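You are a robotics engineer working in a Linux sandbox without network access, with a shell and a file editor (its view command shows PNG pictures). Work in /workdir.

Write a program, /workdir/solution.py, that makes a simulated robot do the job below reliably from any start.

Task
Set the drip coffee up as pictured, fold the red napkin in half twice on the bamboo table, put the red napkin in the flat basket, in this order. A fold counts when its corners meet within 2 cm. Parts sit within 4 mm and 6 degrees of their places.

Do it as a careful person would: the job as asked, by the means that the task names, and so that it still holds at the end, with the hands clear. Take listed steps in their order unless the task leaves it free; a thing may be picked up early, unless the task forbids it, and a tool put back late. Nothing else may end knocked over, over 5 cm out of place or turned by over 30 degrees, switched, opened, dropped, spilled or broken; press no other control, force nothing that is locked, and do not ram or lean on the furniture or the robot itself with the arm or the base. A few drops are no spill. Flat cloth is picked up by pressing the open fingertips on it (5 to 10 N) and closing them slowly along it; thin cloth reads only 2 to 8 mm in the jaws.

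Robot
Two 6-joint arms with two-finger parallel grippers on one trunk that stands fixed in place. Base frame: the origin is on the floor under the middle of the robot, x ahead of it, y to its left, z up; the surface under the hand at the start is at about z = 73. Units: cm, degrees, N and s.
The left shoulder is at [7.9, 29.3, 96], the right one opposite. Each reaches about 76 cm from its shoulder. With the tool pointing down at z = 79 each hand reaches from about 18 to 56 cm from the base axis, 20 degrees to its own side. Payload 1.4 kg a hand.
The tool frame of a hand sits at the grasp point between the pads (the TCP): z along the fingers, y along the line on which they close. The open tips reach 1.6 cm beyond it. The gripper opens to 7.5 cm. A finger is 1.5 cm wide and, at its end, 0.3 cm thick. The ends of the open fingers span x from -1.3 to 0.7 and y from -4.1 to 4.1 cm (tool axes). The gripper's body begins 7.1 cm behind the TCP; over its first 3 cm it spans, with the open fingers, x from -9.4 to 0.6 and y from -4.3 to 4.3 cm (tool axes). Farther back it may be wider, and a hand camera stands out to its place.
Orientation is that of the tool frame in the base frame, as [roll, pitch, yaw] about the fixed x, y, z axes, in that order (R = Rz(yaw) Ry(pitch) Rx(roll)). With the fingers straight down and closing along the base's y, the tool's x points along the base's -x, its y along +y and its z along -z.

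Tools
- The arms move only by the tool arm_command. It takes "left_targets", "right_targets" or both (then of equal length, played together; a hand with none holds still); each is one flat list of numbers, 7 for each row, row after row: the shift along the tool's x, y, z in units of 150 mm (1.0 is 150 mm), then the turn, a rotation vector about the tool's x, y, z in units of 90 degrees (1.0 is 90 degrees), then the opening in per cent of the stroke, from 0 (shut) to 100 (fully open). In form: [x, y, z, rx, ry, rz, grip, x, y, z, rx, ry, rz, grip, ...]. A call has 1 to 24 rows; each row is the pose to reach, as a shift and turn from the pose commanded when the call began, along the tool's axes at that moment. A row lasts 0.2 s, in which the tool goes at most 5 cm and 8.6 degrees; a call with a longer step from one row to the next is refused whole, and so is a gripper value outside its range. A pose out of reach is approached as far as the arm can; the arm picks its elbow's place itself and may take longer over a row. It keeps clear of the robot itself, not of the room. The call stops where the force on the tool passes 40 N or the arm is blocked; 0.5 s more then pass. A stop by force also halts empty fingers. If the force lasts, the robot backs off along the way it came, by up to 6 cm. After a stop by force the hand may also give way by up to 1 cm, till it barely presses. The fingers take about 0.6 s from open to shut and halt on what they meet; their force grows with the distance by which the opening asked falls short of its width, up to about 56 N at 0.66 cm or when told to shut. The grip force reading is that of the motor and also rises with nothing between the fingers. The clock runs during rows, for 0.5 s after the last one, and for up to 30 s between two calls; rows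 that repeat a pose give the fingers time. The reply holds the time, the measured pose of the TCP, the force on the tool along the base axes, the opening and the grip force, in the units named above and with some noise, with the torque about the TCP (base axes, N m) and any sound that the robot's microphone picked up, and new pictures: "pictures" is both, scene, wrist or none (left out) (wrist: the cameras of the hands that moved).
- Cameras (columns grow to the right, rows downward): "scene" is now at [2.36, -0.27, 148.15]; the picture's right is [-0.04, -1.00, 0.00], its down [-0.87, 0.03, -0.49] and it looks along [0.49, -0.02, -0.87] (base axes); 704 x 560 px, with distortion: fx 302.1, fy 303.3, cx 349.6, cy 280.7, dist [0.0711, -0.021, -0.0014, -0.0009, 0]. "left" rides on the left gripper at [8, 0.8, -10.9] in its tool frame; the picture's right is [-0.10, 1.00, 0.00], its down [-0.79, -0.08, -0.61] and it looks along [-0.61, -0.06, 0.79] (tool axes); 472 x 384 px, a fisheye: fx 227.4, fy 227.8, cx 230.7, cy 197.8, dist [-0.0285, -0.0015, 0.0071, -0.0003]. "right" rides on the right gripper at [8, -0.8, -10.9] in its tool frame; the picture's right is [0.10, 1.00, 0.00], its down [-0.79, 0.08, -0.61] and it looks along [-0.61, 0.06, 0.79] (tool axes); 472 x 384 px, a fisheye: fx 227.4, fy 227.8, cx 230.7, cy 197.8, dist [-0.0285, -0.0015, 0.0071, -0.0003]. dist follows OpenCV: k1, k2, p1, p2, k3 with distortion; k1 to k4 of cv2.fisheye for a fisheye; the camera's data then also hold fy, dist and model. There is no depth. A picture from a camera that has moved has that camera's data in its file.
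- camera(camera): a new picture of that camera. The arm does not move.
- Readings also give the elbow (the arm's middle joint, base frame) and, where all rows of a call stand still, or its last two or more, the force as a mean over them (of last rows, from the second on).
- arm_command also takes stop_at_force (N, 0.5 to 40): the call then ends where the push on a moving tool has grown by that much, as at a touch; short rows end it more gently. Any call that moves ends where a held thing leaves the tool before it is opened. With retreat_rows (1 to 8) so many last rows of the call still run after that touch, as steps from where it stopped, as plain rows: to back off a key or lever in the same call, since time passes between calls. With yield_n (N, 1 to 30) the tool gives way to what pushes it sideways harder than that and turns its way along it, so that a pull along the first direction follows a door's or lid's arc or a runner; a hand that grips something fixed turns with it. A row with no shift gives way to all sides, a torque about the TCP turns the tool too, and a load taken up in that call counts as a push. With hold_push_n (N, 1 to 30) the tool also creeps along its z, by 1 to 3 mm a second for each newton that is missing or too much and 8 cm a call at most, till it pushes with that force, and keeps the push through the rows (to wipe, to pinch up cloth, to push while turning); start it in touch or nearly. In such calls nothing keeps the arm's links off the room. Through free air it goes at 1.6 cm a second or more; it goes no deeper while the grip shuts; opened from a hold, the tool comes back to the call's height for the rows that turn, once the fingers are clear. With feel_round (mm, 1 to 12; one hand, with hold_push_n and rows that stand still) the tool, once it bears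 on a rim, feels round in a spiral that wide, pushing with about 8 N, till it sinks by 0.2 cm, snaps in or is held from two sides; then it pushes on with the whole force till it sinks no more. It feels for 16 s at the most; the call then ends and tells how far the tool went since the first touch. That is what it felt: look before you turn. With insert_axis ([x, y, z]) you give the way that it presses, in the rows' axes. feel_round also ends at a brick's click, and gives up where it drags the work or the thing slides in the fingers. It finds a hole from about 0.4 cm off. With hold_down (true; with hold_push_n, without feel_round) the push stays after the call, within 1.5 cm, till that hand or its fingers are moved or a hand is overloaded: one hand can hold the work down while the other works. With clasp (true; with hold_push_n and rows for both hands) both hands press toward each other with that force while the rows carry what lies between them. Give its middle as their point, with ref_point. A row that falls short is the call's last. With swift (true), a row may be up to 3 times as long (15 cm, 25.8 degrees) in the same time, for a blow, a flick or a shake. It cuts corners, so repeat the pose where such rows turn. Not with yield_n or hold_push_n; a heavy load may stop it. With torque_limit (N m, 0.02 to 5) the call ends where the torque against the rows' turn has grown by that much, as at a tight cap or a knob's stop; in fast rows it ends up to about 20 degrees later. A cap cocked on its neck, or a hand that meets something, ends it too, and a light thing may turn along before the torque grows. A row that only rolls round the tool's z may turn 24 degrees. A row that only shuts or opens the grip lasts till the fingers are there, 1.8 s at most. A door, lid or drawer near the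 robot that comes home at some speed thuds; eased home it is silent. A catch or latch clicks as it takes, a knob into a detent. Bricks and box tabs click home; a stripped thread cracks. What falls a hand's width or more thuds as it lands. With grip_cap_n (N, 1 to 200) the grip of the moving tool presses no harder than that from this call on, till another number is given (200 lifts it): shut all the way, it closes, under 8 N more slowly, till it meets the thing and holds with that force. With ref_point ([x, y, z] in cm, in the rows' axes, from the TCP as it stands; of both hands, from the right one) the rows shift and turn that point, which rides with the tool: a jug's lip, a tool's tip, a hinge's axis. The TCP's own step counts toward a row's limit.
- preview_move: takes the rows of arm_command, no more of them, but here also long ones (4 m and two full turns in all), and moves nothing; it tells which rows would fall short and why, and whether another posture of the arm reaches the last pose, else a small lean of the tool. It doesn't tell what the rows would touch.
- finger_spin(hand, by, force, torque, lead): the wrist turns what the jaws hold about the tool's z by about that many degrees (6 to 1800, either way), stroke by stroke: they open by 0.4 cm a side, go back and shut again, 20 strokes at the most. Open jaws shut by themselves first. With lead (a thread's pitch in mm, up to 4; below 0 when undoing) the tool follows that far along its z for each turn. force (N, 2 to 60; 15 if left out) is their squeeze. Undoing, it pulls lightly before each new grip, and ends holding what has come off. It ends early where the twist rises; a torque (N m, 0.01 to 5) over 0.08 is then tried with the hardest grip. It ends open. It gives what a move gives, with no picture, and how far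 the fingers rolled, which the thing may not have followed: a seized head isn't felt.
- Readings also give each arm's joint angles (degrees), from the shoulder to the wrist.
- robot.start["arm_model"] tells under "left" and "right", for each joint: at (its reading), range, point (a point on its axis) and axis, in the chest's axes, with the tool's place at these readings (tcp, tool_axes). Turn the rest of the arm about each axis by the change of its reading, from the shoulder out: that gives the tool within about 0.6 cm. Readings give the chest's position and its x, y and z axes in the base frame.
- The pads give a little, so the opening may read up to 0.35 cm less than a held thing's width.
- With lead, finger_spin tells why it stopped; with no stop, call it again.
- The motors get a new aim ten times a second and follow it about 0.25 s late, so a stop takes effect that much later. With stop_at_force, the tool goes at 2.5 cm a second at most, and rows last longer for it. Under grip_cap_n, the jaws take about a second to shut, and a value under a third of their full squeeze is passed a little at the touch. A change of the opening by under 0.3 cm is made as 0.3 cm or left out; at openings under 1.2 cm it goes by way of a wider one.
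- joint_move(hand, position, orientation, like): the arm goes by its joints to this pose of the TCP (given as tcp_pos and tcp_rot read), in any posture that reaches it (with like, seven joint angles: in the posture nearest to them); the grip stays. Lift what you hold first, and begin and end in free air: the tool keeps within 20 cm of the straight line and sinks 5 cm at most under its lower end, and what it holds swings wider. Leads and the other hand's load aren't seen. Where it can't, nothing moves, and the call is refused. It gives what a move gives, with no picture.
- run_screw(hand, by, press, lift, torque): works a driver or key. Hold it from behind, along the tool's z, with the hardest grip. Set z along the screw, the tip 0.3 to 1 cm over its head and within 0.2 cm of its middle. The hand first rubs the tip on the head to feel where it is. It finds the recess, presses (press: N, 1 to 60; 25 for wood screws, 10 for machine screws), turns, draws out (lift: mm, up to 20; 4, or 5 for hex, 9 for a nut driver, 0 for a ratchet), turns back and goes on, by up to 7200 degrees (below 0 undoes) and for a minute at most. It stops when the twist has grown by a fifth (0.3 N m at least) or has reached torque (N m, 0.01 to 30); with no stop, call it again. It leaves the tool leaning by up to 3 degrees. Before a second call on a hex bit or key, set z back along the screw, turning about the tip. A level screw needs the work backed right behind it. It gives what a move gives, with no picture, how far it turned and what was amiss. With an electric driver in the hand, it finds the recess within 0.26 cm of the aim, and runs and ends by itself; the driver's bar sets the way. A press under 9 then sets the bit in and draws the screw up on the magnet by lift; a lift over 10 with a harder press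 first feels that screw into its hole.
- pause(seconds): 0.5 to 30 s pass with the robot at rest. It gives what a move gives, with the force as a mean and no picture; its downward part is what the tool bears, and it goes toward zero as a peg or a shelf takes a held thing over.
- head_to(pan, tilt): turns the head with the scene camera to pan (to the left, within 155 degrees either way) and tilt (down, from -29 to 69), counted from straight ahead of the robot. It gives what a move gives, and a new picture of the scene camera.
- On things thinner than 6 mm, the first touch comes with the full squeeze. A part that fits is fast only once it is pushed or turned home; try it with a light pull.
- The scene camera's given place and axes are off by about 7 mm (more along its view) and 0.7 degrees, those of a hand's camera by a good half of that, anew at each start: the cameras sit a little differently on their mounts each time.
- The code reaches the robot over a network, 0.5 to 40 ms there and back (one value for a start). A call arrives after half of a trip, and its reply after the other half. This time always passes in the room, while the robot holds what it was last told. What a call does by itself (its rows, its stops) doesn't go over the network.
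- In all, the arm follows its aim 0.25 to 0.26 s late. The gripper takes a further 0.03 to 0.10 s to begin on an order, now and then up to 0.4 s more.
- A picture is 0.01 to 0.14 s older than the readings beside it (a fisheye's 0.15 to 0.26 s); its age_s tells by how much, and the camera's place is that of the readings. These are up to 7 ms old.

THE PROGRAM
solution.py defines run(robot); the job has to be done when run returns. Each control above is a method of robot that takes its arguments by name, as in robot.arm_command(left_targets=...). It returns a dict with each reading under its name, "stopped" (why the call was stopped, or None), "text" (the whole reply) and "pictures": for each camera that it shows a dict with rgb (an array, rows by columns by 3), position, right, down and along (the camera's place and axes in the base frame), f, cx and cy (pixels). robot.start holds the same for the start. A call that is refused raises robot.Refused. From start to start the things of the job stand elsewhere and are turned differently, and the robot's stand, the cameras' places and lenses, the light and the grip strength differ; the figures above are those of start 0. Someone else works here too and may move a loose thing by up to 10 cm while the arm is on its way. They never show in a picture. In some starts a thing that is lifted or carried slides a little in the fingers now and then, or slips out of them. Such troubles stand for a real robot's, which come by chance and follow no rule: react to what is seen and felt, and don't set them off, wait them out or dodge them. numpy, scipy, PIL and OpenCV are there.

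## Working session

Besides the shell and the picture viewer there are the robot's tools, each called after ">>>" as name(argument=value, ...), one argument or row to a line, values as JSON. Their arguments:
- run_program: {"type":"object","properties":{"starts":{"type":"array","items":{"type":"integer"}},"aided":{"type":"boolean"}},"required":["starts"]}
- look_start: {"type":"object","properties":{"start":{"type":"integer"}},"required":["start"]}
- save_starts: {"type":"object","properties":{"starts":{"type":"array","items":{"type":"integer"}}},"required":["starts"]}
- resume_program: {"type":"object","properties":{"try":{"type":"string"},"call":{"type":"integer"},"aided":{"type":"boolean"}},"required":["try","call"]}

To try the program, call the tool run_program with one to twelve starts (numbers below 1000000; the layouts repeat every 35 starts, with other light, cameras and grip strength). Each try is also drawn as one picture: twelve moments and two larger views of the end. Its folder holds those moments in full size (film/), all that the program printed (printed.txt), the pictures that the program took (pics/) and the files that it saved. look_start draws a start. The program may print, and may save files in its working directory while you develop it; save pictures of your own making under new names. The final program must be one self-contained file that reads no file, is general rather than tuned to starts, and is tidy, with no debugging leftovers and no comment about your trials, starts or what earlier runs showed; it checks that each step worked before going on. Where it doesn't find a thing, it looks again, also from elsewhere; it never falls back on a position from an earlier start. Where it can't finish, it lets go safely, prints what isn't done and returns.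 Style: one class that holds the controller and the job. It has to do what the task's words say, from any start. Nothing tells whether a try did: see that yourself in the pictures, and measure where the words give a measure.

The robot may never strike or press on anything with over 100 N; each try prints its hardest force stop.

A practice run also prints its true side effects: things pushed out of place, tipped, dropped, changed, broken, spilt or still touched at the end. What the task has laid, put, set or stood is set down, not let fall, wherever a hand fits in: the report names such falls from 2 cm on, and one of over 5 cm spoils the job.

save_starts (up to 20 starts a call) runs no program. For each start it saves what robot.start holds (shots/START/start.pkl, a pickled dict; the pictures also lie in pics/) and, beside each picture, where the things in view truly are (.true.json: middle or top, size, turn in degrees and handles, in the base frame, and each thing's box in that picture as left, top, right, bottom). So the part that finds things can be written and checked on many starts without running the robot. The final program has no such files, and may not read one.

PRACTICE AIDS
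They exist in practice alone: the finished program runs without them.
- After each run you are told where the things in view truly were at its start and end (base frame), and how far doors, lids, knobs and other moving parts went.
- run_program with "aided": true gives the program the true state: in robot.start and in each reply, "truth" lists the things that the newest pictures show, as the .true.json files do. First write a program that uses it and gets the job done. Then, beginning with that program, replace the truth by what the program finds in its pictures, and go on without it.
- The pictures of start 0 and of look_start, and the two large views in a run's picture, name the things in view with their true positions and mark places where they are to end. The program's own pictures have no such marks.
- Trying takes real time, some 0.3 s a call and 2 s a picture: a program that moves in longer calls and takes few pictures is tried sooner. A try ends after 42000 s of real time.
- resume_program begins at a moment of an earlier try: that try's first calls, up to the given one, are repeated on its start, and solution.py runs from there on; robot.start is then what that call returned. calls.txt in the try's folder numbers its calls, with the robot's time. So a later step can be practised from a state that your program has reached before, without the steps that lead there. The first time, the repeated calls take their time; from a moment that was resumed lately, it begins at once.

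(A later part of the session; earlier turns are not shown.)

View /workdir/tmp/a.png

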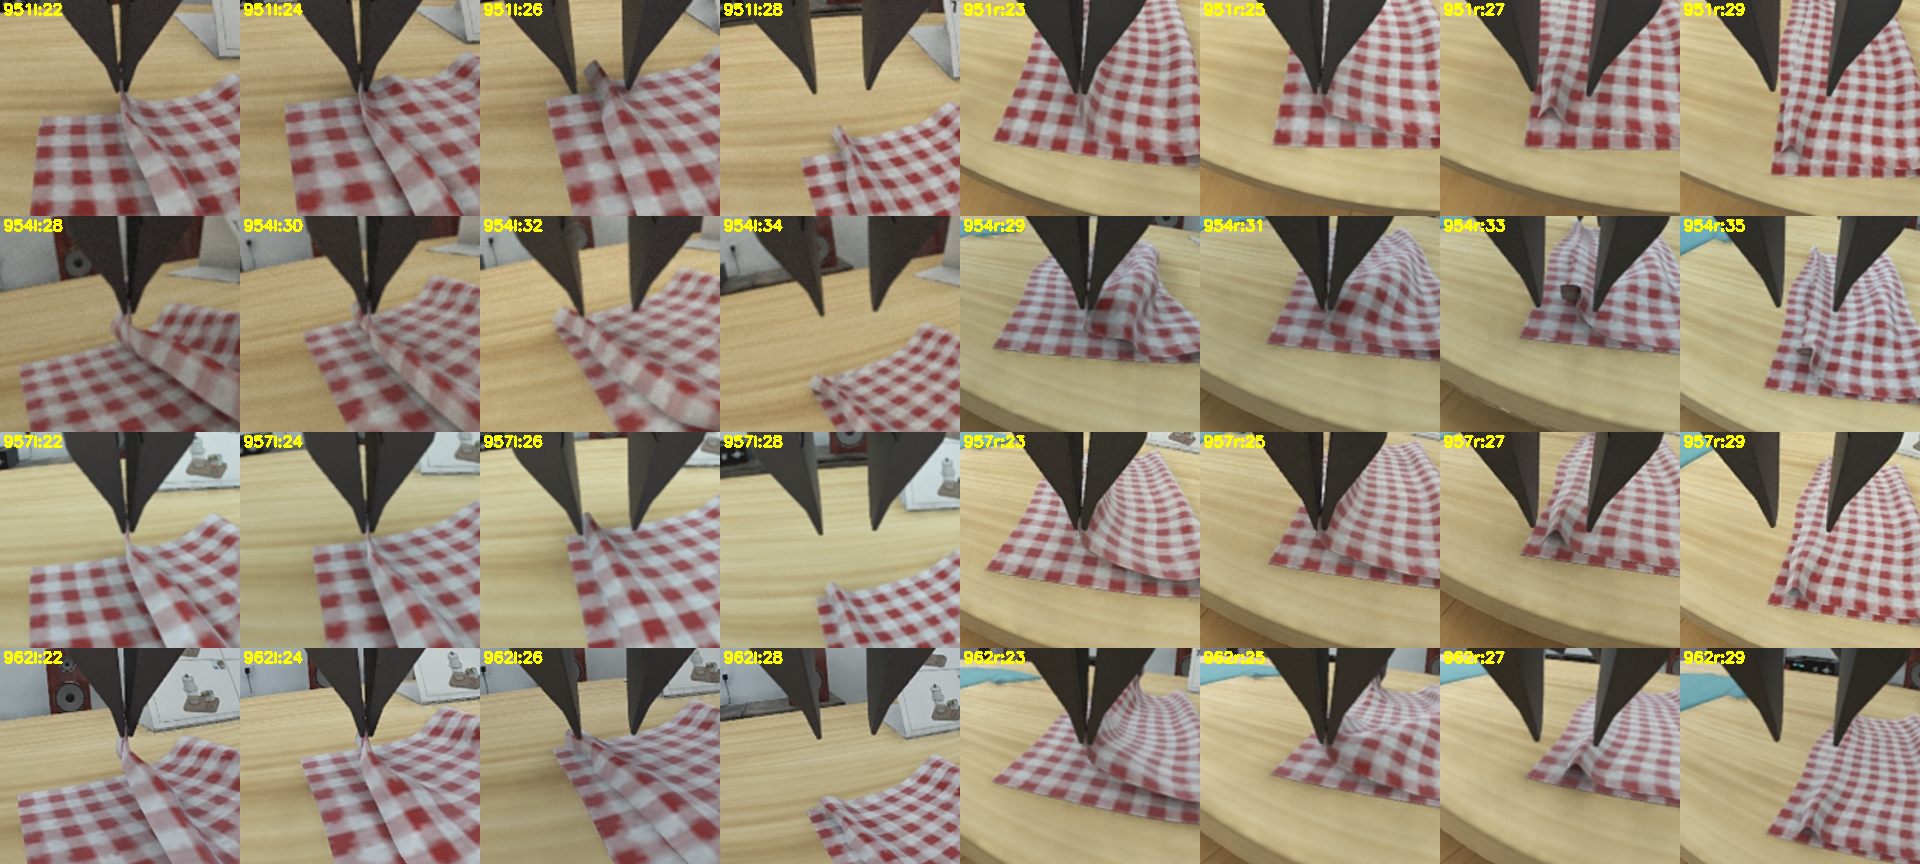

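```bash
cd /workdir && cat src/70_napkin.py
```

```text
    # ------------------------------------------------------------ the napkin

    def find_napkin(self):
        """Looks the table over and finds the napkin; returns its length along its yaw and its width."""
        self.survey()
        picture, eye = self.pictures['scene'], self.eye('scene')
        spots = cloth_spots(picture, eye)
        if len(spots) * PITCH ** 2 < 100:
            raise RuntimeError('not found: napkin')
        self.corners, frame = cloth_corners(spots, self.yaw)
        self.cloth, self.yaw = spots[::7], heading(frame[:2, 0])
        self.edge = self.edge or table_edge(picture, eye, frame[1, 3])
        return np.ptp(carry(invert(frame), spots)[:, :2], axis=0)

    def fit_open_napkin(self):
        for quarter in range(4):
            yaw = heading(self.corners[2:].sum(0) - self.corners[:2].sum(0)) + 90 * quarter
            self.put('napkin', flat_frame(self.cloth.mean(0), yaw), [0.5, 0.5, 0.02, 0.1, 0.1, 2])
            if self.see('scene', 'napkin'):
                self.corners = np.roll(carry(self.pose('napkin'), CORNERS), quarter, 0)
                return
        del self.anchor['napkin']

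    def spot_corner(self, hand, frame, side, within):
        """The shift that puts a frame on a corner in a hand's last picture, or None. The cloth lies toward x and side."""
        picture, eye = self.pictures[hand], self.eye(hand)
        spots = carry(invert(frame), cloth_spots(picture, eye))[:, :2] * [1, side]
        spots = spots[(abs(spots - 1.5) < within + 2).all(1)]
        if len(spots) < 40:
            return None
        corner = spots[np.argmin(spots.sum(1))]
        for axis in (0, 1):
            along = spots[abs(spots[:, 1 - axis] - corner[1 - axis] - 1.3) < 0.7]
            corner[axis] = np.quantile(along[:, axis], 0.02) if len(along) else corner[axis]
        found = frame @ shift(corner[0], side * corner[1])
        around = carry(invert(eye) @ found, [[x, side * y, 0] for x, y in itertools.product((-0.9, 0, 1), repeat=2)])
        if abs(corner).max() < within and sample(picture['clear'], project(picture, around)).min() > 0.9:
            return (found - frame)[:3, 3]
        return None

    def spot_edges(self, hand, frame, side, within):
        """Does the same by the edges that meet at the corner, which a finger may hide."""
        spots = carry(invert(frame), cloth_spots(self.pictures[hand], self.eye(hand)))[:, :2] * [1, side]
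        spots = spots[(spots < 10).all(1)]
        corner = np.quantile(spots, 0.015, axis=0) if len(spots) * PITCH ** 2 > 35 else np.full(2, np.inf)
        return frame[:3, :2] @ (corner * [1, side]) if abs(corner).max() < within else None

    def track(self, frames, doubts, side, hem=True):
        """Corrects the hands' frames on their corners; a corner not yet seen moves with the other."""
        spot = self.spot_corner if hem else self.spot_edges
        steps = {hand: spot(hand, frames[hand], side * SIDE[hand], doubt) for hand, doubt in doubts.items()}
        for (hand, step), other in zip(steps.items(), reversed(steps.values())):
            if step is not None:
                frames[hand], doubts[hand] = shift(*step) @ frames[hand], max(doubts[hand] / 2, 1.5)
            elif other is not None and doubts[hand] > 3:
                frames[hand] = shift(*other) @ frames[hand]
            else:
                doubts[hand] = min(1.5 * doubts[hand], 6)

    def lead(self, *aims, level=(), upright=10, onward=(0, 0, 0), **options):
        """Moves the hands' fingertips through spots, each hand tilted so that it has room there and a step onward."""
        ways = {hand: [] for hand in aims[0]}
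        for aim in aims:
            tools, tilts = ease(aim, self.poses(), self.tilts, level, self.tools(), 0, upright, onward)
            self.tilts.update(tilts)
            for hand, way in ways.items():
                way.append(self.reading_for(hand, tools[hand]))
        if not self.glide(ways, **options):
            for hand in ways:
                self.settle(hand)
            self.glide({hand: way[-1:] for hand, way in ways.items()}, **options)
            if self.reading['stopped'] or max(norm((tools[hand] - self.tool(hand))[:3, 3]) for hand in ways) > 3:
                raise RuntimeError('the arms did not get to where they were sent')
        return tools

    def press(self, ways, shares, force):
        """Presses open fingers down and rolls each hand until both bear, the one toward its way the more by a share."""
        rolls, steps = dict.fromkeys(ways, 0.0), dict.fromkeys(ways, 1.2)
        for tries in range(V['levels']):
            rows = {}
            for hand, roll in rolls.items():
                tips = shift(*carry(self.aim[hand], TIPS)) @ turn(2, heading(ways[hand]))
                rows[hand] = [(tips @ turn(1, roll) @ invert(tips) @ self.aim[hand], self.gap[hand])] * (5 if tries else 10)
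            self.play(rows, hold_push_n=force)
            for hand, before in rolls.items():
                miss = shares[hand] - self.lever(hand, ways[hand]) / (self.gap[hand] / 2)
                steps[hand] *= 0.6 if miss * before < 0 else 1
                rolls[hand] = np.sign(miss) * steps[hand] * (abs(miss) > 0.5)
            self.levelled(ways, rolls)
            if not any(rolls.values()):
                break
        for hand in (hand for hand, roll in rolls.items() if shares[hand] and not roll):
            self.learn(lambda x: self.on_table(hand, ways[hand], x), hand)

    def on_table(self, hand, way, x):
        """The misfit of a pressed hand whose finger toward way stands on the cloth, and the other on the table."""
        tool = self.tool(hand, x)
        roll = np.degrees(tool[2, 1]) * np.sign(tool[:3, 1] @ way)
        return np.array([(carry(tool, TIPS)[2] - TABLE - 0.05) / 0.25, (roll - 1.3) / 1.0])

    def lever(self, hand, way):
        """How far toward way from the middle of the fingertips the table bears on them."""
        push = np.array(self.reading[hand + '_force'])
        moment = 100 * np.array(self.reading[hand + '_moment']) - np.cross(self.tool(hand)[:3, :3] @ TIPS, push)
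        return moment @ np.cross(way, [0, 0, 1]) / max(push[2], 3)

    def levelled(self, *args):
        pass

    def holds_cloth(self, hand):
        return self.gap[hand] == 0 and 0.07 < self.reading[hand + '_finger_gap'] < 2.0 and not self.load(hand)

    def pinch(self, frames, doubts, facings, spots, layers, upright=10):
        """Gathers cloth between the fingers and lifts it a little. Returns where in their frames the hands hold it.

        Each hand has a frame on a corner, with x into the cloth, and a spot in it. There its inner finger stands, while
        the outer one sweeps up the hem from the table.
        """
        def aim(hand):
            return carry(frames[hand], [spots[hand][0] - wide / 2, spots[hand][1], 0]), heading(ways[hand]) + 90 * facings[hand]

        def over(hand, z):
            (spot, yaw), (swing, lean, _) = aim(hand), self.tilts[hand]
            back = z * np.tan(np.radians(lean)) + 0.012 * lean
            return tips_pose(spot + carry(turn(2, yaw + swing), [-back, 0, z]), yaw + swing, lean, -(1 + 0.8 * layers) * facings[hand])

        def tilt(guesses):
            self.tilts.update(ease({hand: aim(hand) for hand in frames}, self.poses(), guesses, frames, self.tools(), wide, upright)[1])

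        def closing(hand, start, share):
            pose, gap = gathering(self.aim[hand], ways[hand], start, start * share, V['thick'] * (layers - 1), V['follow'])
            drift = V['drift'] * (layers == 2) * (0.6 + 2.4 * np.tan(np.radians(self.tilts[hand][1]))) * (start - gap) / wide
            return shift(*carry(turn(2, aim(hand)[1]), [-drift, 0, 0])) @ pose, gap

        height, wide, ways = 0.5 * layers - 0.3, V['gap1'] + V['wide4'] * (layers == 4), {hand: frame[:3, 0] for hand, frame in frames.items()}
        tilt(None)
        for hand in frames:
            self.travel(hand, over(hand, 9), gap=wide, look=True)
        for z in (height + 4, height + 1):
            self.track(frames, doubts, 1, layers < 4)
            tilt(self.tilts)
            self.glide({hand: [self.reading_for(hand, over(hand, z))] for hand in frames}, speed=2.0, look=True)
        self.anchor.pop('napkin', None)
        self.track(frames, doubts, 1, layers < 4)
        if max(doubts.values()) >= 6:
            raise RuntimeError("the napkin's corner is not where it was")
        for hand, _ in itertools.product(frames, range(2)):
            if norm((over(hand, height + 0.7) - self.tool(hand))[:2, 3]) > 0.2:
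                self.nudge(hand, over(hand, height + 0.7))
        held = {hand: spots[hand] + (carry(self.tool(hand), TIPS) - carry(over(hand, height + 0.7), TIPS)) @ frame[:3, :2]
                for hand, frame in frames.items()}
        self.press(ways, dict.fromkeys(frames, V['share'][layers // 2]), V['force'])
        self.pressed(frames, held, spots, V['force'])
        for _ in range(4):
            starts = {hand: self.reading[hand + '_finger_gap'] for hand in frames}
            shares = [*np.linspace(1, 0, int(max(starts.values()) / 0.35) + 2)[1:], 0, 0]
            if self.play({hand: [closing(hand, starts[hand], share) for share in shares] for hand in frames}, look=True, hold_push_n=V['force']):
                break
        self.rise(frames, 3, 0)
        if not all(map(self.holds_cloth, frames)):
            raise RuntimeError('the fingers did not catch the napkin')
        return held

    def pressed(self, frames, held, deep, force):
        self.play({hand: [(self.aim[hand], self.gap[hand])] for hand in frames}, look=True, hold_push_n=force)

    def near_corners(self):
        """A frame in the middle of the near side with x along the napkin, and like frames on that side's ends."""
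        yaw = heading(self.corners[2:].sum(0) - self.corners[:2].sum(0))
        return flat_frame(self.corners[:2].mean(0), yaw), {hand: flat_frame(corner, yaw) for hand, corner in zip(SIDE, self.corners)}

    def align(self, tools):
        for (hand, goal), _ in itertools.product(tools.items(), range(2)):
            if abs(goal - self.tool(hand))[:3, 3].max() > 0.25:
                self.nudge(hand, goal)

    def slacken(self, frames):
        """Shifts the hands' frames toward each other, by more than the taut cloth holds the hands back."""
        way = turn(2, heading(carry(self.tool('left'), TIPS) - carry(self.tool('right'), TIPS)))[:3, 0]
        pull = np.mean([side * way @ (self.read(hand) - self.aim[hand])[:3, 3] for hand, side in SIDE.items()])
        for hand, side in SIDE.items():
            frames[hand] = shift(*side * way * (pull + V['slack']) * (pull > 0.15)) @ frames[hand]

    def open_toward(self, moves, opening):
        """Opens the fingers while each hand makes a small move."""
        shares = [*np.linspace(0, 1, int(4 + max(map(norm, moves.values()))) + 1)[1:], 1]
        if not self.play({hand: [(shift(*move * share) @ self.aim[hand], opening * share) for share in shares] for hand, move in moves.items()}, look=True):
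            self.play({hand: [(self.aim[hand], opening)] * 3 for hand in moves}, look=True)

    def rise(self, hands, height, gap=None):
        self.glide({hand: [shift(z=height) @ self.aim[hand]] for hand in hands}, gap=gap, speed=1.5, look=True)
        for hand in hands:
            self.settle(hand)

    def touch(self, aims, onward, gap=0.0, roll=0.0):
        """Presses fingertips on the cloth at spots, the hands leaning as little as lets them move onward."""
        ends = {hand: (spot + onward, yaw) for hand, (spot, yaw) in aims.items()}
        self.tilts.update(ease(ends, self.poses(), None, aims, self.tools(), 3, V['lean4'])[1])
        for z in (6, 2.2):
            poses = {}
            for hand, (spot, yaw) in aims.items():
                swing, lean, _ = self.tilts[hand]
                poses[hand] = tips_pose(spot + carry(turn(2, yaw + swing), [-z * np.tan(np.radians(lean)), 0, z]), yaw + swing, lean, roll)
            self.glide({hand: [self.reading_for(hand, pose)] for hand, pose in poses.items()}, gap=gap, speed=2.0, look=z < 3)
        self.align(poses)
        self.play({hand: [(self.aim[hand], gap)] * 10 for hand in aims}, look=True, hold_push_n=V['force2'])

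    def smooth(self, hand, corner, inset, facing):
        """Strokes a creased hem flat toward a corner, a frame with x into the cloth.

        One finger holds the cloth down while the other, a little higher, opens over the hem.
        """
        way, start, lift = corner[:3, 0], V['gap4'], V['lift4']
        spot = carry(corner, [V['behind'] - start / 2, inset, 0])
        self.touch({hand: (spot, heading(way) + 90 * facing)}, -3 * way, start, facing * np.degrees(lift / (start + 0.3)))
        gaps = np.minimum(np.arange(start + 0.4, V['behind'] + V['past'] + 0.8, 0.4), V['behind'] + V['past'])
        self.play({hand: [gathering(self.aim[hand], way, start, gap, -lift, V['follow4']) for gap in gaps]}, look=True, hold_push_n=V['force2'])

    def slide(self, aims, way):
        """Presses shut fingers on the napkin and draws it over the table."""
        self.touch(aims, way)
        self.glide({hand: [shift(*way) @ self.aim[hand]] for hand in aims}, speed=0.8, hold_push_n=V['force2'])
        self.rise(aims, 8)
        self.corners += way

    def draw_back(self):
        """Slides the open napkin away from the table's edge and the trunk until there is room to pinch its near hem."""
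        start, facings = self.near_corners()[0], {'left': -0.5, 'right': 0.5}
        way = start[:3, 0] * (max(self.edge + V['room1'], V['near1']) - self.corners[:2, 0].min())
        if way[0] > 1.5:
            self.anchor.pop('napkin', None)
            for hand, pose in ease(line_aims(start, 11, 12, 26, facings), self.poses())[0].items():
                self.travel(hand, pose, gap=0)
            self.slide(line_aims(start, 13, 0, 22, facings), way)

    def first_fold(self):
        """Lifts the napkin by its near corners, lays its lower half down and the upper half back on it."""
        def aims(frame, x, z):
            return line_aims(frame, x, z, width, facings)

        def over(x, z):
            return {hand: (carry(frame, [V['hold1'][hand == 'right'] + x, held[hand][1] + V['bias1'][hand == 'right'], z]), heading(site[:2, 0]) + 90)
                    for hand, frame in ends.items()}

        self.fit_open_napkin()
        self.draw_back()
        facings, site = {'left': 1, 'right': 1}, strip_site(self.poses(), self.edge, self.corners[:, 1].max())
        start, frames = self.near_corners()
        lean = ease(line_aims(site, 4, 3, 27.5, facings), self.poses(), None, SIDE)[1]['left'][1]
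        spots = {hand: (V['deep1'], SIDE[hand] * inset) for hand, inset in zip(SIDE, V['inset1'])}
        held = self.pinch(frames, dict.fromkeys(SIDE, 4), facings, spots, 1, np.clip(lean - 5, 10, V['up1']))
        width, hang = norm(self.corners[0] - self.corners[1]) + held['left'][1] - held['right'][1], SQUARE - 2.6
        self.lead(aims(start, 4, 6), aims(start, 7, 17), aims(start, 9, hang + 2), speed=2.0, look=True)
        self.lead(*(aims(blend(start @ shift(9), site @ shift(-2), share), 0, hang + 2) for share in (0.25, 0.5, 0.75, 1)), speed=2.0, look=True)
        self.lead(aims(site, 3.5, hang - 3), aims(site, 10, hang - 10), aims(site, 17, hang - 17), speed=1.5, look=True)
        ends = {hand: site @ shift(y=-SIDE[hand] * SQUARE / 2) for hand in SIDE}
        doubts = dict.fromkeys(SIDE, 6)
        for x, z in (*V['way1'], (0, V['low1'])):
            self.track(ends, doubts, 1)
            self.lead(over(x, z), level=SIDE if z < 5 else (), speed=1.5, look=True)
        self.slacken(ends)
        self.align(self.lead(over(0, V['low1']), level=SIDE, speed=1.0))
        self.open_toward(dict.fromkeys(SIDE, -site[:3, 0] * V['fore1']), V['open1'])
        self.retire(SIDE, 6)
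        self.yaw = heading(site[:2, 1])

    def flatten(self, frames):
        """Strokes along the crease that the first fold's pinch has left at the strip's near corner."""
        doubts = {'left': 5}
        for z in (9, 5):
            spot = carry(frames['left'], [3, -1.5, z])
            self.travel('left', ease({'left': (spot, heading(frames['left'][:2, 0]) - 90)}, self.poses(), None, SIDE, self.tools())[0]['left'], gap=5, look=True)
            self.track(frames, doubts, 1)
        self.smooth('left', frames['left'], -V['inset4'], -1)
        self.rise(['left'], 7)

    def pat(self, hand, spot, yaw):
        self.touch({hand: (spot, yaw)}, np.zeros(3))
        self.rise([hand], 7)

    def second_fold(self):
        """Lifts the strip's near end over to its far end."""
        def over(x, z, hands=SIDE):
            return {hand: (carry(ends[hand], [V['land'] - x, V['wide2'] * (hand == 'right') - held[hand][1] - V['out2'], z]),
                           heading(start[:2, 0]) + 90 * facings[hand]) for hand in hands}

        facings, held = {'left': -1, 'right': 1}, {}
        start, frames = self.near_corners()
        self.flatten(frames)
        for hand in SIDE:
            held |= self.pinch({hand: frames[hand]}, {hand: 5}, facings, {hand: (V['deep2'], SIDE[hand] * V['inset2'][hand == 'right'])}, 2, V['up2'][hand == 'right'])
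            if len(held) == 1:
                self.go(hand, tips_pose([*carry(self.tool(hand), TIPS)[:2], TABLE + V['wait2']], heading(start[:2, 0]) + 90 * facings[hand], V['lean2']), speed=2.0)
        back = max(self.corners[2:, 0].mean() - max(V['far'], self.edge + 18), 0)
        ends = dict.fromkeys(SIDE, flat_frame(self.corners[3] - back * start[:3, 0], heading(start[:2, 0]) + 180))
        self.lead(over(V['land'] - 24.8, 6), speed=1.5, look=True)
        self.lead(over(V['land'] - 20.8, 10), over(V['land'] - 14.3, 11), speed=1.5, look=True)
        way = start[:3, 0]
        doubts, style = {'left': 7}, dict(level=['left'], upright=V['up3'], onward=way * V['fore2'])
        for x, z in (*V['way2'], (0, V['low2'])):
            self.track(ends, doubts, -1)
            ends['right'] = ends['left']
            self.lead(over(x, z), **style, speed=1.5, look=True)
        self.slacken(ends)
        self.align(self.lead(over(0, V['low2'], ['right']), **style, speed=1.5, look=True))
        self.open_toward({'right': way * V['fore2']}, V['open2'])
        self.retire(['right'], 7)
        self.align(self.lead(over(0, V['low4'], ['left']), **style, speed=1.5, look=True))
        spot, yaw = over(0, 0)['left']
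        self.open_toward({'left': way * V['fore4'] + [0, 0, V['rise4']]}, V['open4'])
        self.rise(['left'], 7)
        self.pat('left', spot + way * V['pat2'], yaw)
        self.retire(['left'], 3)

    def fold(self):
        """Folds the napkin until its outline is that of four layers."""
        for _ in range(3):
            length, width = self.find_napkin()
            if max(length, width) < 21:
                return
            if length < 26 or 21 < width < 26:
                break
            (self.first_fold if width > 21 else self.second_fold)()
        raise RuntimeError('the napkin does not lie fit for folding')

    def retire(self, hands, height, leaving=None):
        """Takes hands up off the cloth, and then those that are leaving toward their own sides."""
        self.rise(hands, height)
        aims = {}
        for hand in hands if leaving is None else leaving:
            spot, yaw = carry(self.tool(hand), TIPS), heading(-self.tool(hand)[:2, 0])
            aims[hand] = np.array([0.55 * spot[0] + 16, spot[1] - V['aside'] * SIDE[hand], TABLE + 17]), 0.6 * yaw
        if aims:
            self.lead(aims)

    def swivel(self, start, end):
        """Slides and turns the folded napkin from one frame to another under the left hand's open fingertips."""
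        def way(yaw, z=0.0):
            frames = (blend(start, end, share) for share in np.linspace(0, 1, 5))
            return [tips_pose(carry(frame, [0, 0, z]), heading(frame[:2, 0]) + yaw, V['lean5']) for frame in frames]

        poses, gap = self.poses(), V['gap5']
        yaw = min(range(-180, 180, 10), key=lambda yaw: sum(norm(strains('left', pose, gap, poses)) + 0.01 * abs(joints('left', pose)[5]) for pose in way(yaw)))
        self.travel('left', way(yaw, 7)[0], gap=gap, look=True)
        self.go('left', way(yaw, 2.5)[0], speed=2.0)
        for share in np.linspace(0, 1, V['stages'] + 1)[1:]:
            self.press({'left': self.tool('left')[:3, 1] * [1, 1, 0]}, {'left': 0}, V['force5'])
            before = blend(start, end, share - 1 / V['stages'])
            steps = (blend(start, end, share - rest / V['stages']) for rest in (0.5, 0))
            self.go('left', *(step @ invert(before) @ self.tool('left') for step in steps), speed=V['speed5'], look=True, hold_push_n=V['force5'])
        self.retire(['left'], 7)
        self.yaw += 0.8 * untwist(invert(start) @ end)[5]

    def lane(self):
        """How far ahead the folded napkin passes between the table's edge and the server."""
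        nearest = carry(self.pose('server'), [[x, y, 0] for x in (-6.4, 6.4) for y in (-4.7, 4.7)])[:, 0].min() - 2
        return max(min(self.pose('basket')[0, 3], nearest - V['lane'], 45), self.edge + 10)

    def line_up(self):
        """Brings the folded napkin into its lane, within the right hand's reach and with its last fold ahead."""
        x = self.lane()
        for _ in range(3):
            start = flat_frame(self.cloth.mean(0), self.yaw)
            end = flat_frame([x, max(30 - np.sqrt(49 ** 2 - (x - 6) ** 2), -5)], V['yaw5'])
            if norm((end - start)[:3, 3]) < 5 and abs(untwist(invert(start) @ end)[5]) < 25:
                return
            self.swivel(start, end)
            self.find_napkin()

    def draw_into_basket(self):
        """Draws the folded napkin by the middle of its last fold over the table and the basket's rim."""
        def trail(frame, x, z):
            return {'right': (carry(frame, [x, 0, z]), heading(frame[:2, 0]) + 90)}

        spine, ends = self.near_corners()
        spot = (V['deep3'], norm(self.corners[0] - self.corners[1]) / 2 + 0.5)
        self.pinch({'right': ends['right']}, {'right': 5}, {'right': -1}, {'right': spot}, 4)
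        start, basket = flat_frame(carry(self.tool('right'), TIPS), heading(spine[:2, 0]) + 180), self.pose('basket')
        end = flat_frame(basket[:3, 3], (heading(basket[:2, 0]) + 45) % 90 - 135)
        gate = flat_frame([self.lane(), min(end[1, 3] + V['gate'], start[1, 3] - 3)], -90)
        across = carry(invert(end), gate[:3, 3])[1]
        rim = flat_frame(carry(end, [-10, 0.3 * across, 0]), heading(end[:2, 0]) - 1.5 * across)
        end = end @ shift(y=-0.1 * across)
        self.lead(trail(start, 2, V['high4']), trail(gate, 0, V['high4']), trail(rim, 0, V['high5']), speed=V['speed3'], look=True)
        self.lead(trail(end, -2, V['high5']), trail(end, V['end3'] - 0.7, V['high5'] - 2.5), speed=V['speed3'], look=True)
        self.align(self.lead(trail(end, V['end3'], V['low3']), level=['right'], speed=1.0, look=True))
        self.open_toward({'right': end[:3, 0] * V['fore3']}, V['open3'])
        self.rise(['right'], 8)
        self.yaw = heading(end[:2, 0]) + 180

    def share_in_basket(self):
        self.find_napkin()
        return np.mean(abs(carry(invert(self.pose('basket')), self.cloth)[:, :2]).max(1) < 11)

    def stow(self):
        if self.share_in_basket() < 0.1:
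            self.line_up()
            self.draw_into_basket()
        if self.share_in_basket() < 0.9:
            raise RuntimeError('the napkin does not lie in the basket')
```

```bash
cd /workdir && cat tmp/x2.py tmp/vars.py tmp/dbg.py build.sh; wc -l src/*.py
```

```text
import os
K=os.getcwd().split('start')[-1]
V=dict(aside=17,levels=8,slack=.25,force=8,force2=6,share=(.2,.05,.1),follow=.4,margin=3.7,room1=3,near1=27,gap1=5,wide4=.3,deep1=3.5,up1=24,way1=((8,6.5),(3,3.2)),hold1=(3.4,2.7),inset1=(1.4,1.2),bias1=(-.4,.3),low1=2,thick=.15,open1=3,fore1=.9,drift=.7,wide2=13.5,up2=(6,13),up3=22,wait2=1.3,lean2=44,out2=0,deep2=3.5,inset2=(1.0,1.2),far=47,land=3.1,low4=1.1,fore4=1.2,rise4=.3,open4=3.5,pat2=1,low2=1.6,way2=((-7,6.5),(-3,2.6)),open2=3,fore2=1.5,behind=6.9,past=.5,gap4=1.3,lift4=.2,follow4=.55,inset4=1.6,lean4=4,deep3=3.5,fore3=1,low3=2,open3=3.5,lean5=3,gap5=7,stages=2,force5=6,speed5=1.3,lane=10.5,yaw5=95,gate=19,high4=3.5,high5=6,speed3=1.2,end3=4.3,coffee=0,cap=860,stow=1)
V.update(VARS.get(int(K.split('_')[0]),{}))
def tc(s): return np.array(s.truth['red napkin']['own_corners'])
_obs=Dbg.observe
def obs(s,c,p):
    r=_obs(s,c,p)
    if 'red napkin' in s.truth and 'tea' in s.placed:
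        C=tc(s);s.P('    NAP',s.nobs-1,c[0],*(C-[0,0,73]),s.truth['red napkin'].get('lies_open'))
    return r
Dbg.observe=obs
def spot(s,hand,frame,side,within):
    f=Job.spot_corner(s,hand,frame,side,within);s.P('    hem',hand[0],within,'from',frame[:2,3],'by',f);return f
Dbg.spot_corner=spot
def pressed(s,frames,held,deep,force):
    Job.pressed(s,frames,held,deep,force)
    for h,f in frames.items():
        t=invert(f)@s.tool(h);s.P('@ pressed',h[0],'obs',s.nobs-1,'miss',held[h]-deep[h],'z %.2f'%carry(t,TIPS)[2],'roll %.1f'%(np.degrees(t[2,1])*np.sign(t[0,1])),s.tilts.get(h))
Dbg.pressed=pressed
Dbg.levelled=lambda s,w,r:s.P('@ level',*['%s %.2f F%.0f>%.1f'%(h[0],s.lever(h,w[h])/s.gap[h]*2,s.reading[h+'_force'][2],r[h]) for h in r])
_att=Job.attempt
def att(s,step,*a):
    if step.__name__=='begin': s.P(VARS.get(int(K.split('_')[0])))
    if not V['coffee'] and step.__name__ in('place','make_room'):
        if a: s.placed.append(a[0]);s.put(a[0],seat(a[0],s.poses()),[0]*6)
        return True
    if step.__name__=='stow' and not V['stow']: raise KeyboardInterrupt('end')
    if step.__name__=='fold' and not V['coffee']:
        try: step();return True
        except RuntimeError as e: s.P('>>',e);raise KeyboardInterrupt('end')
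    if step.__name__=='stow' and V.get('once',1):
        try: step();return True
        except RuntimeError as e: s.P('>>',e);s.release();s.survey();return False
    r=_att(s,step,*a)
    if not r: s.P('FAILED',step.__name__,*a)
    if a==('tea',): s.P('COFFEE DONE at call',s.n);pickle.dump(s.state(),open('coffee.pkl','wb'))
    if not r and step.__name__ in('place','make_room'):
        with contextlib.suppress(RuntimeError): s.release()
        if a: s.placed.append(a[0]);s.missed.discard(a[0])
        return True
    return r
Dbg.attempt=att
_note=Dbg.note
def note(s,r):
    _note(s,r)
    if r['clock']>(V['cap'] if V['coffee'] else 430): raise KeyboardInterrupt('cap')
Dbg.note=note
if not V['coffee']:
    def see(s,c,name): return None if name in s.placed else _see(s,c,name)
    _see=Dbg.see;Dbg.see=see

A=dict(stow=0);B=dict(stow=0,inset2=(.8,1.2),share=(.2,-.1,.1))
VARS={961:A,954:B,952:A,966:B,946:A,957:B,950:A,951:B,962:A,947:B,969:A,968:B}


# ======== DEBUG WRAPPER (development only)
import pickle, time, sys, traceback, copy
np.set_printoptions(precision=2, suppress=True, linewidth=220)
NM = {'server': 'coffee server', 'basket': 'flat basket', 'phin': 'phin cup', 'tea': 'small tea cup', 'pot': 'milk pot', 'lid': 'phin lid', 'press': 'phin press', 'tumbler': 'small tumbler'}
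_fit = fit_edges
SHARES = []
def fit_edges(*a):
    r = _fit(*a); SHARES.append(r[1]); return r
class Dbg(Job):
    def __init__(s, robot):
        s.f = open('out.txt', 'w'); s.pk = open('log.pkl', 'wb'); s.truth = {}; s.n = 0; s.nobs = 0; s.t0 = time.time()
        Job.__init__(s, robot); s.take_truth(robot.start)
    def P(s, *a): print(*a, file=s.f, flush=True)
    def take_truth(s, r):
        for t in r.get('truth') or []: s.truth[t['name']] = t
    def where(s): return '>'.join(f.name for f in traceback.extract_stack() if f.name in Job.__dict__ and f.name not in ('run', 'note', 'play', 'glide', 'attempt', 'place', 'step', 'observe', 'go', 'fold', 'stow', 'glance'))[-60:]
    def state(s): return copy.deepcopy({k: v for k, v in s.__dict__.items() if k not in ('robot', 'f', 'pk', 'pictures', 'reading')} | {'reading': {k: v for k, v in s.reading.items() if k not in ('pictures', 'text')}})
    def note(s, r):
        s.n += 1; s.take_truth(r); Job.note(s, r)
    def play(s, rows, look=False, **o):
        try: return Job.play(s, rows, look, **o)
        finally: s.report(rows)
    def report(s, rows):
        r = s.reading
        for h in rows:
            s.P('#%d t%.0f w%.0f' % (s.n, r['clock'], time.time() - s.t0), s.where(), h[0], len(rows[h]), s.tool(h)[:3, 3], 'lag', (s.read(h) - s.aim[h])[:3, 3], 'F', r[h + '_force'], 'gap', r[h + '_finger_gap'], r[h + '_finger_force'], (r['stopped'] or ''.join(str(v) for k, v in r.items() if 'out of reach' in k))[:90])
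    def see(s, c, name):
        k = len(SHARES); r = Job.see(s, c, name)
        if SHARES[k:]: s.line += ' %s%s%s' % (name[:3], {True: ':', False: '!', None: '?'}[r], '/'.join('%d' % (100 * v) for v in SHARES[k:]))
        return r
    def observe(s, c, p):
        pickle.dump(dict(i=s.nobs, n=s.n, where=s.where(), cam=c, pic={k: v for k, v in p.items() if k != 'rgb'}, png=cv2.imencode('.png', p['rgb'])[1], state=s.state()), s.pk); s.pk.flush()
        s.line = ''; r = Job.observe(s, c, p); extra = ''
        for name in STACKING:
            if name in s.anchor and name not in s.placed and all(n in s.anchor for n in supports(name)):
                d = s.pose(name)[:3, 3] - seat(name, s.poses())[:3, 3]; extra = ' | %s off %s tilt %.1f' % (name, d, s.off_seat(name)[2])
                sup = STACKING[name][0]
                if NM[name] in s.truth and NM[sup] in s.truth:
                    def mid(n): return carry(s.pose(n), [0, 0, {'server': .95}.get(n) or max(b[2] for b in BODIES[n]) / 2])
                    extra += ' ERR %s ttilt %s' % (mid(name) - mid(sup) - np.subtract(s.truth[NM[name]]['centre'], s.truth[NM[sup]]['centre']), s.truth[NM[name]].get('tilt'))
                break
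        s.P('  obs%d' % s.nobs, c[0], s.line, extra); s.nobs += 1
        return r
def run(robot):
    j = Dbg(robot); import builtins
    def pr(*a, **k):
        if 'file' not in k: j.P('>>', *a)
        else: builtins.print(*a, **k)
    globals()['print'] = pr
    try: j.run()
    except (Exception, KeyboardInterrupt):
        j.P(traceback.format_exc()); print(traceback.format_exc()[-100:])
    j.P('END', j.n, time.process_time())
#!/bin/bash
cd /workdir; cat src/[0-9]*.py > tmp/core.py
cp tmp/core.py solution.py; for f in "$@"; do cat tmp/$f.py >> solution.py; done
python3 -c "import ast;ast.parse(open('/workdir/solution.py').read())"
  159 src/10_geom.py
   80 src/20_shapes.py
  233 src/30_vision.py
   88 src/35_search.py
  213 src/40_plan.py
   76 src/45_cloth.py
  350 src/50_class.py
  165 src/60_coffee.py
  401 src/70_napkin.py
   58 src/80_run.py
 1823 total
```

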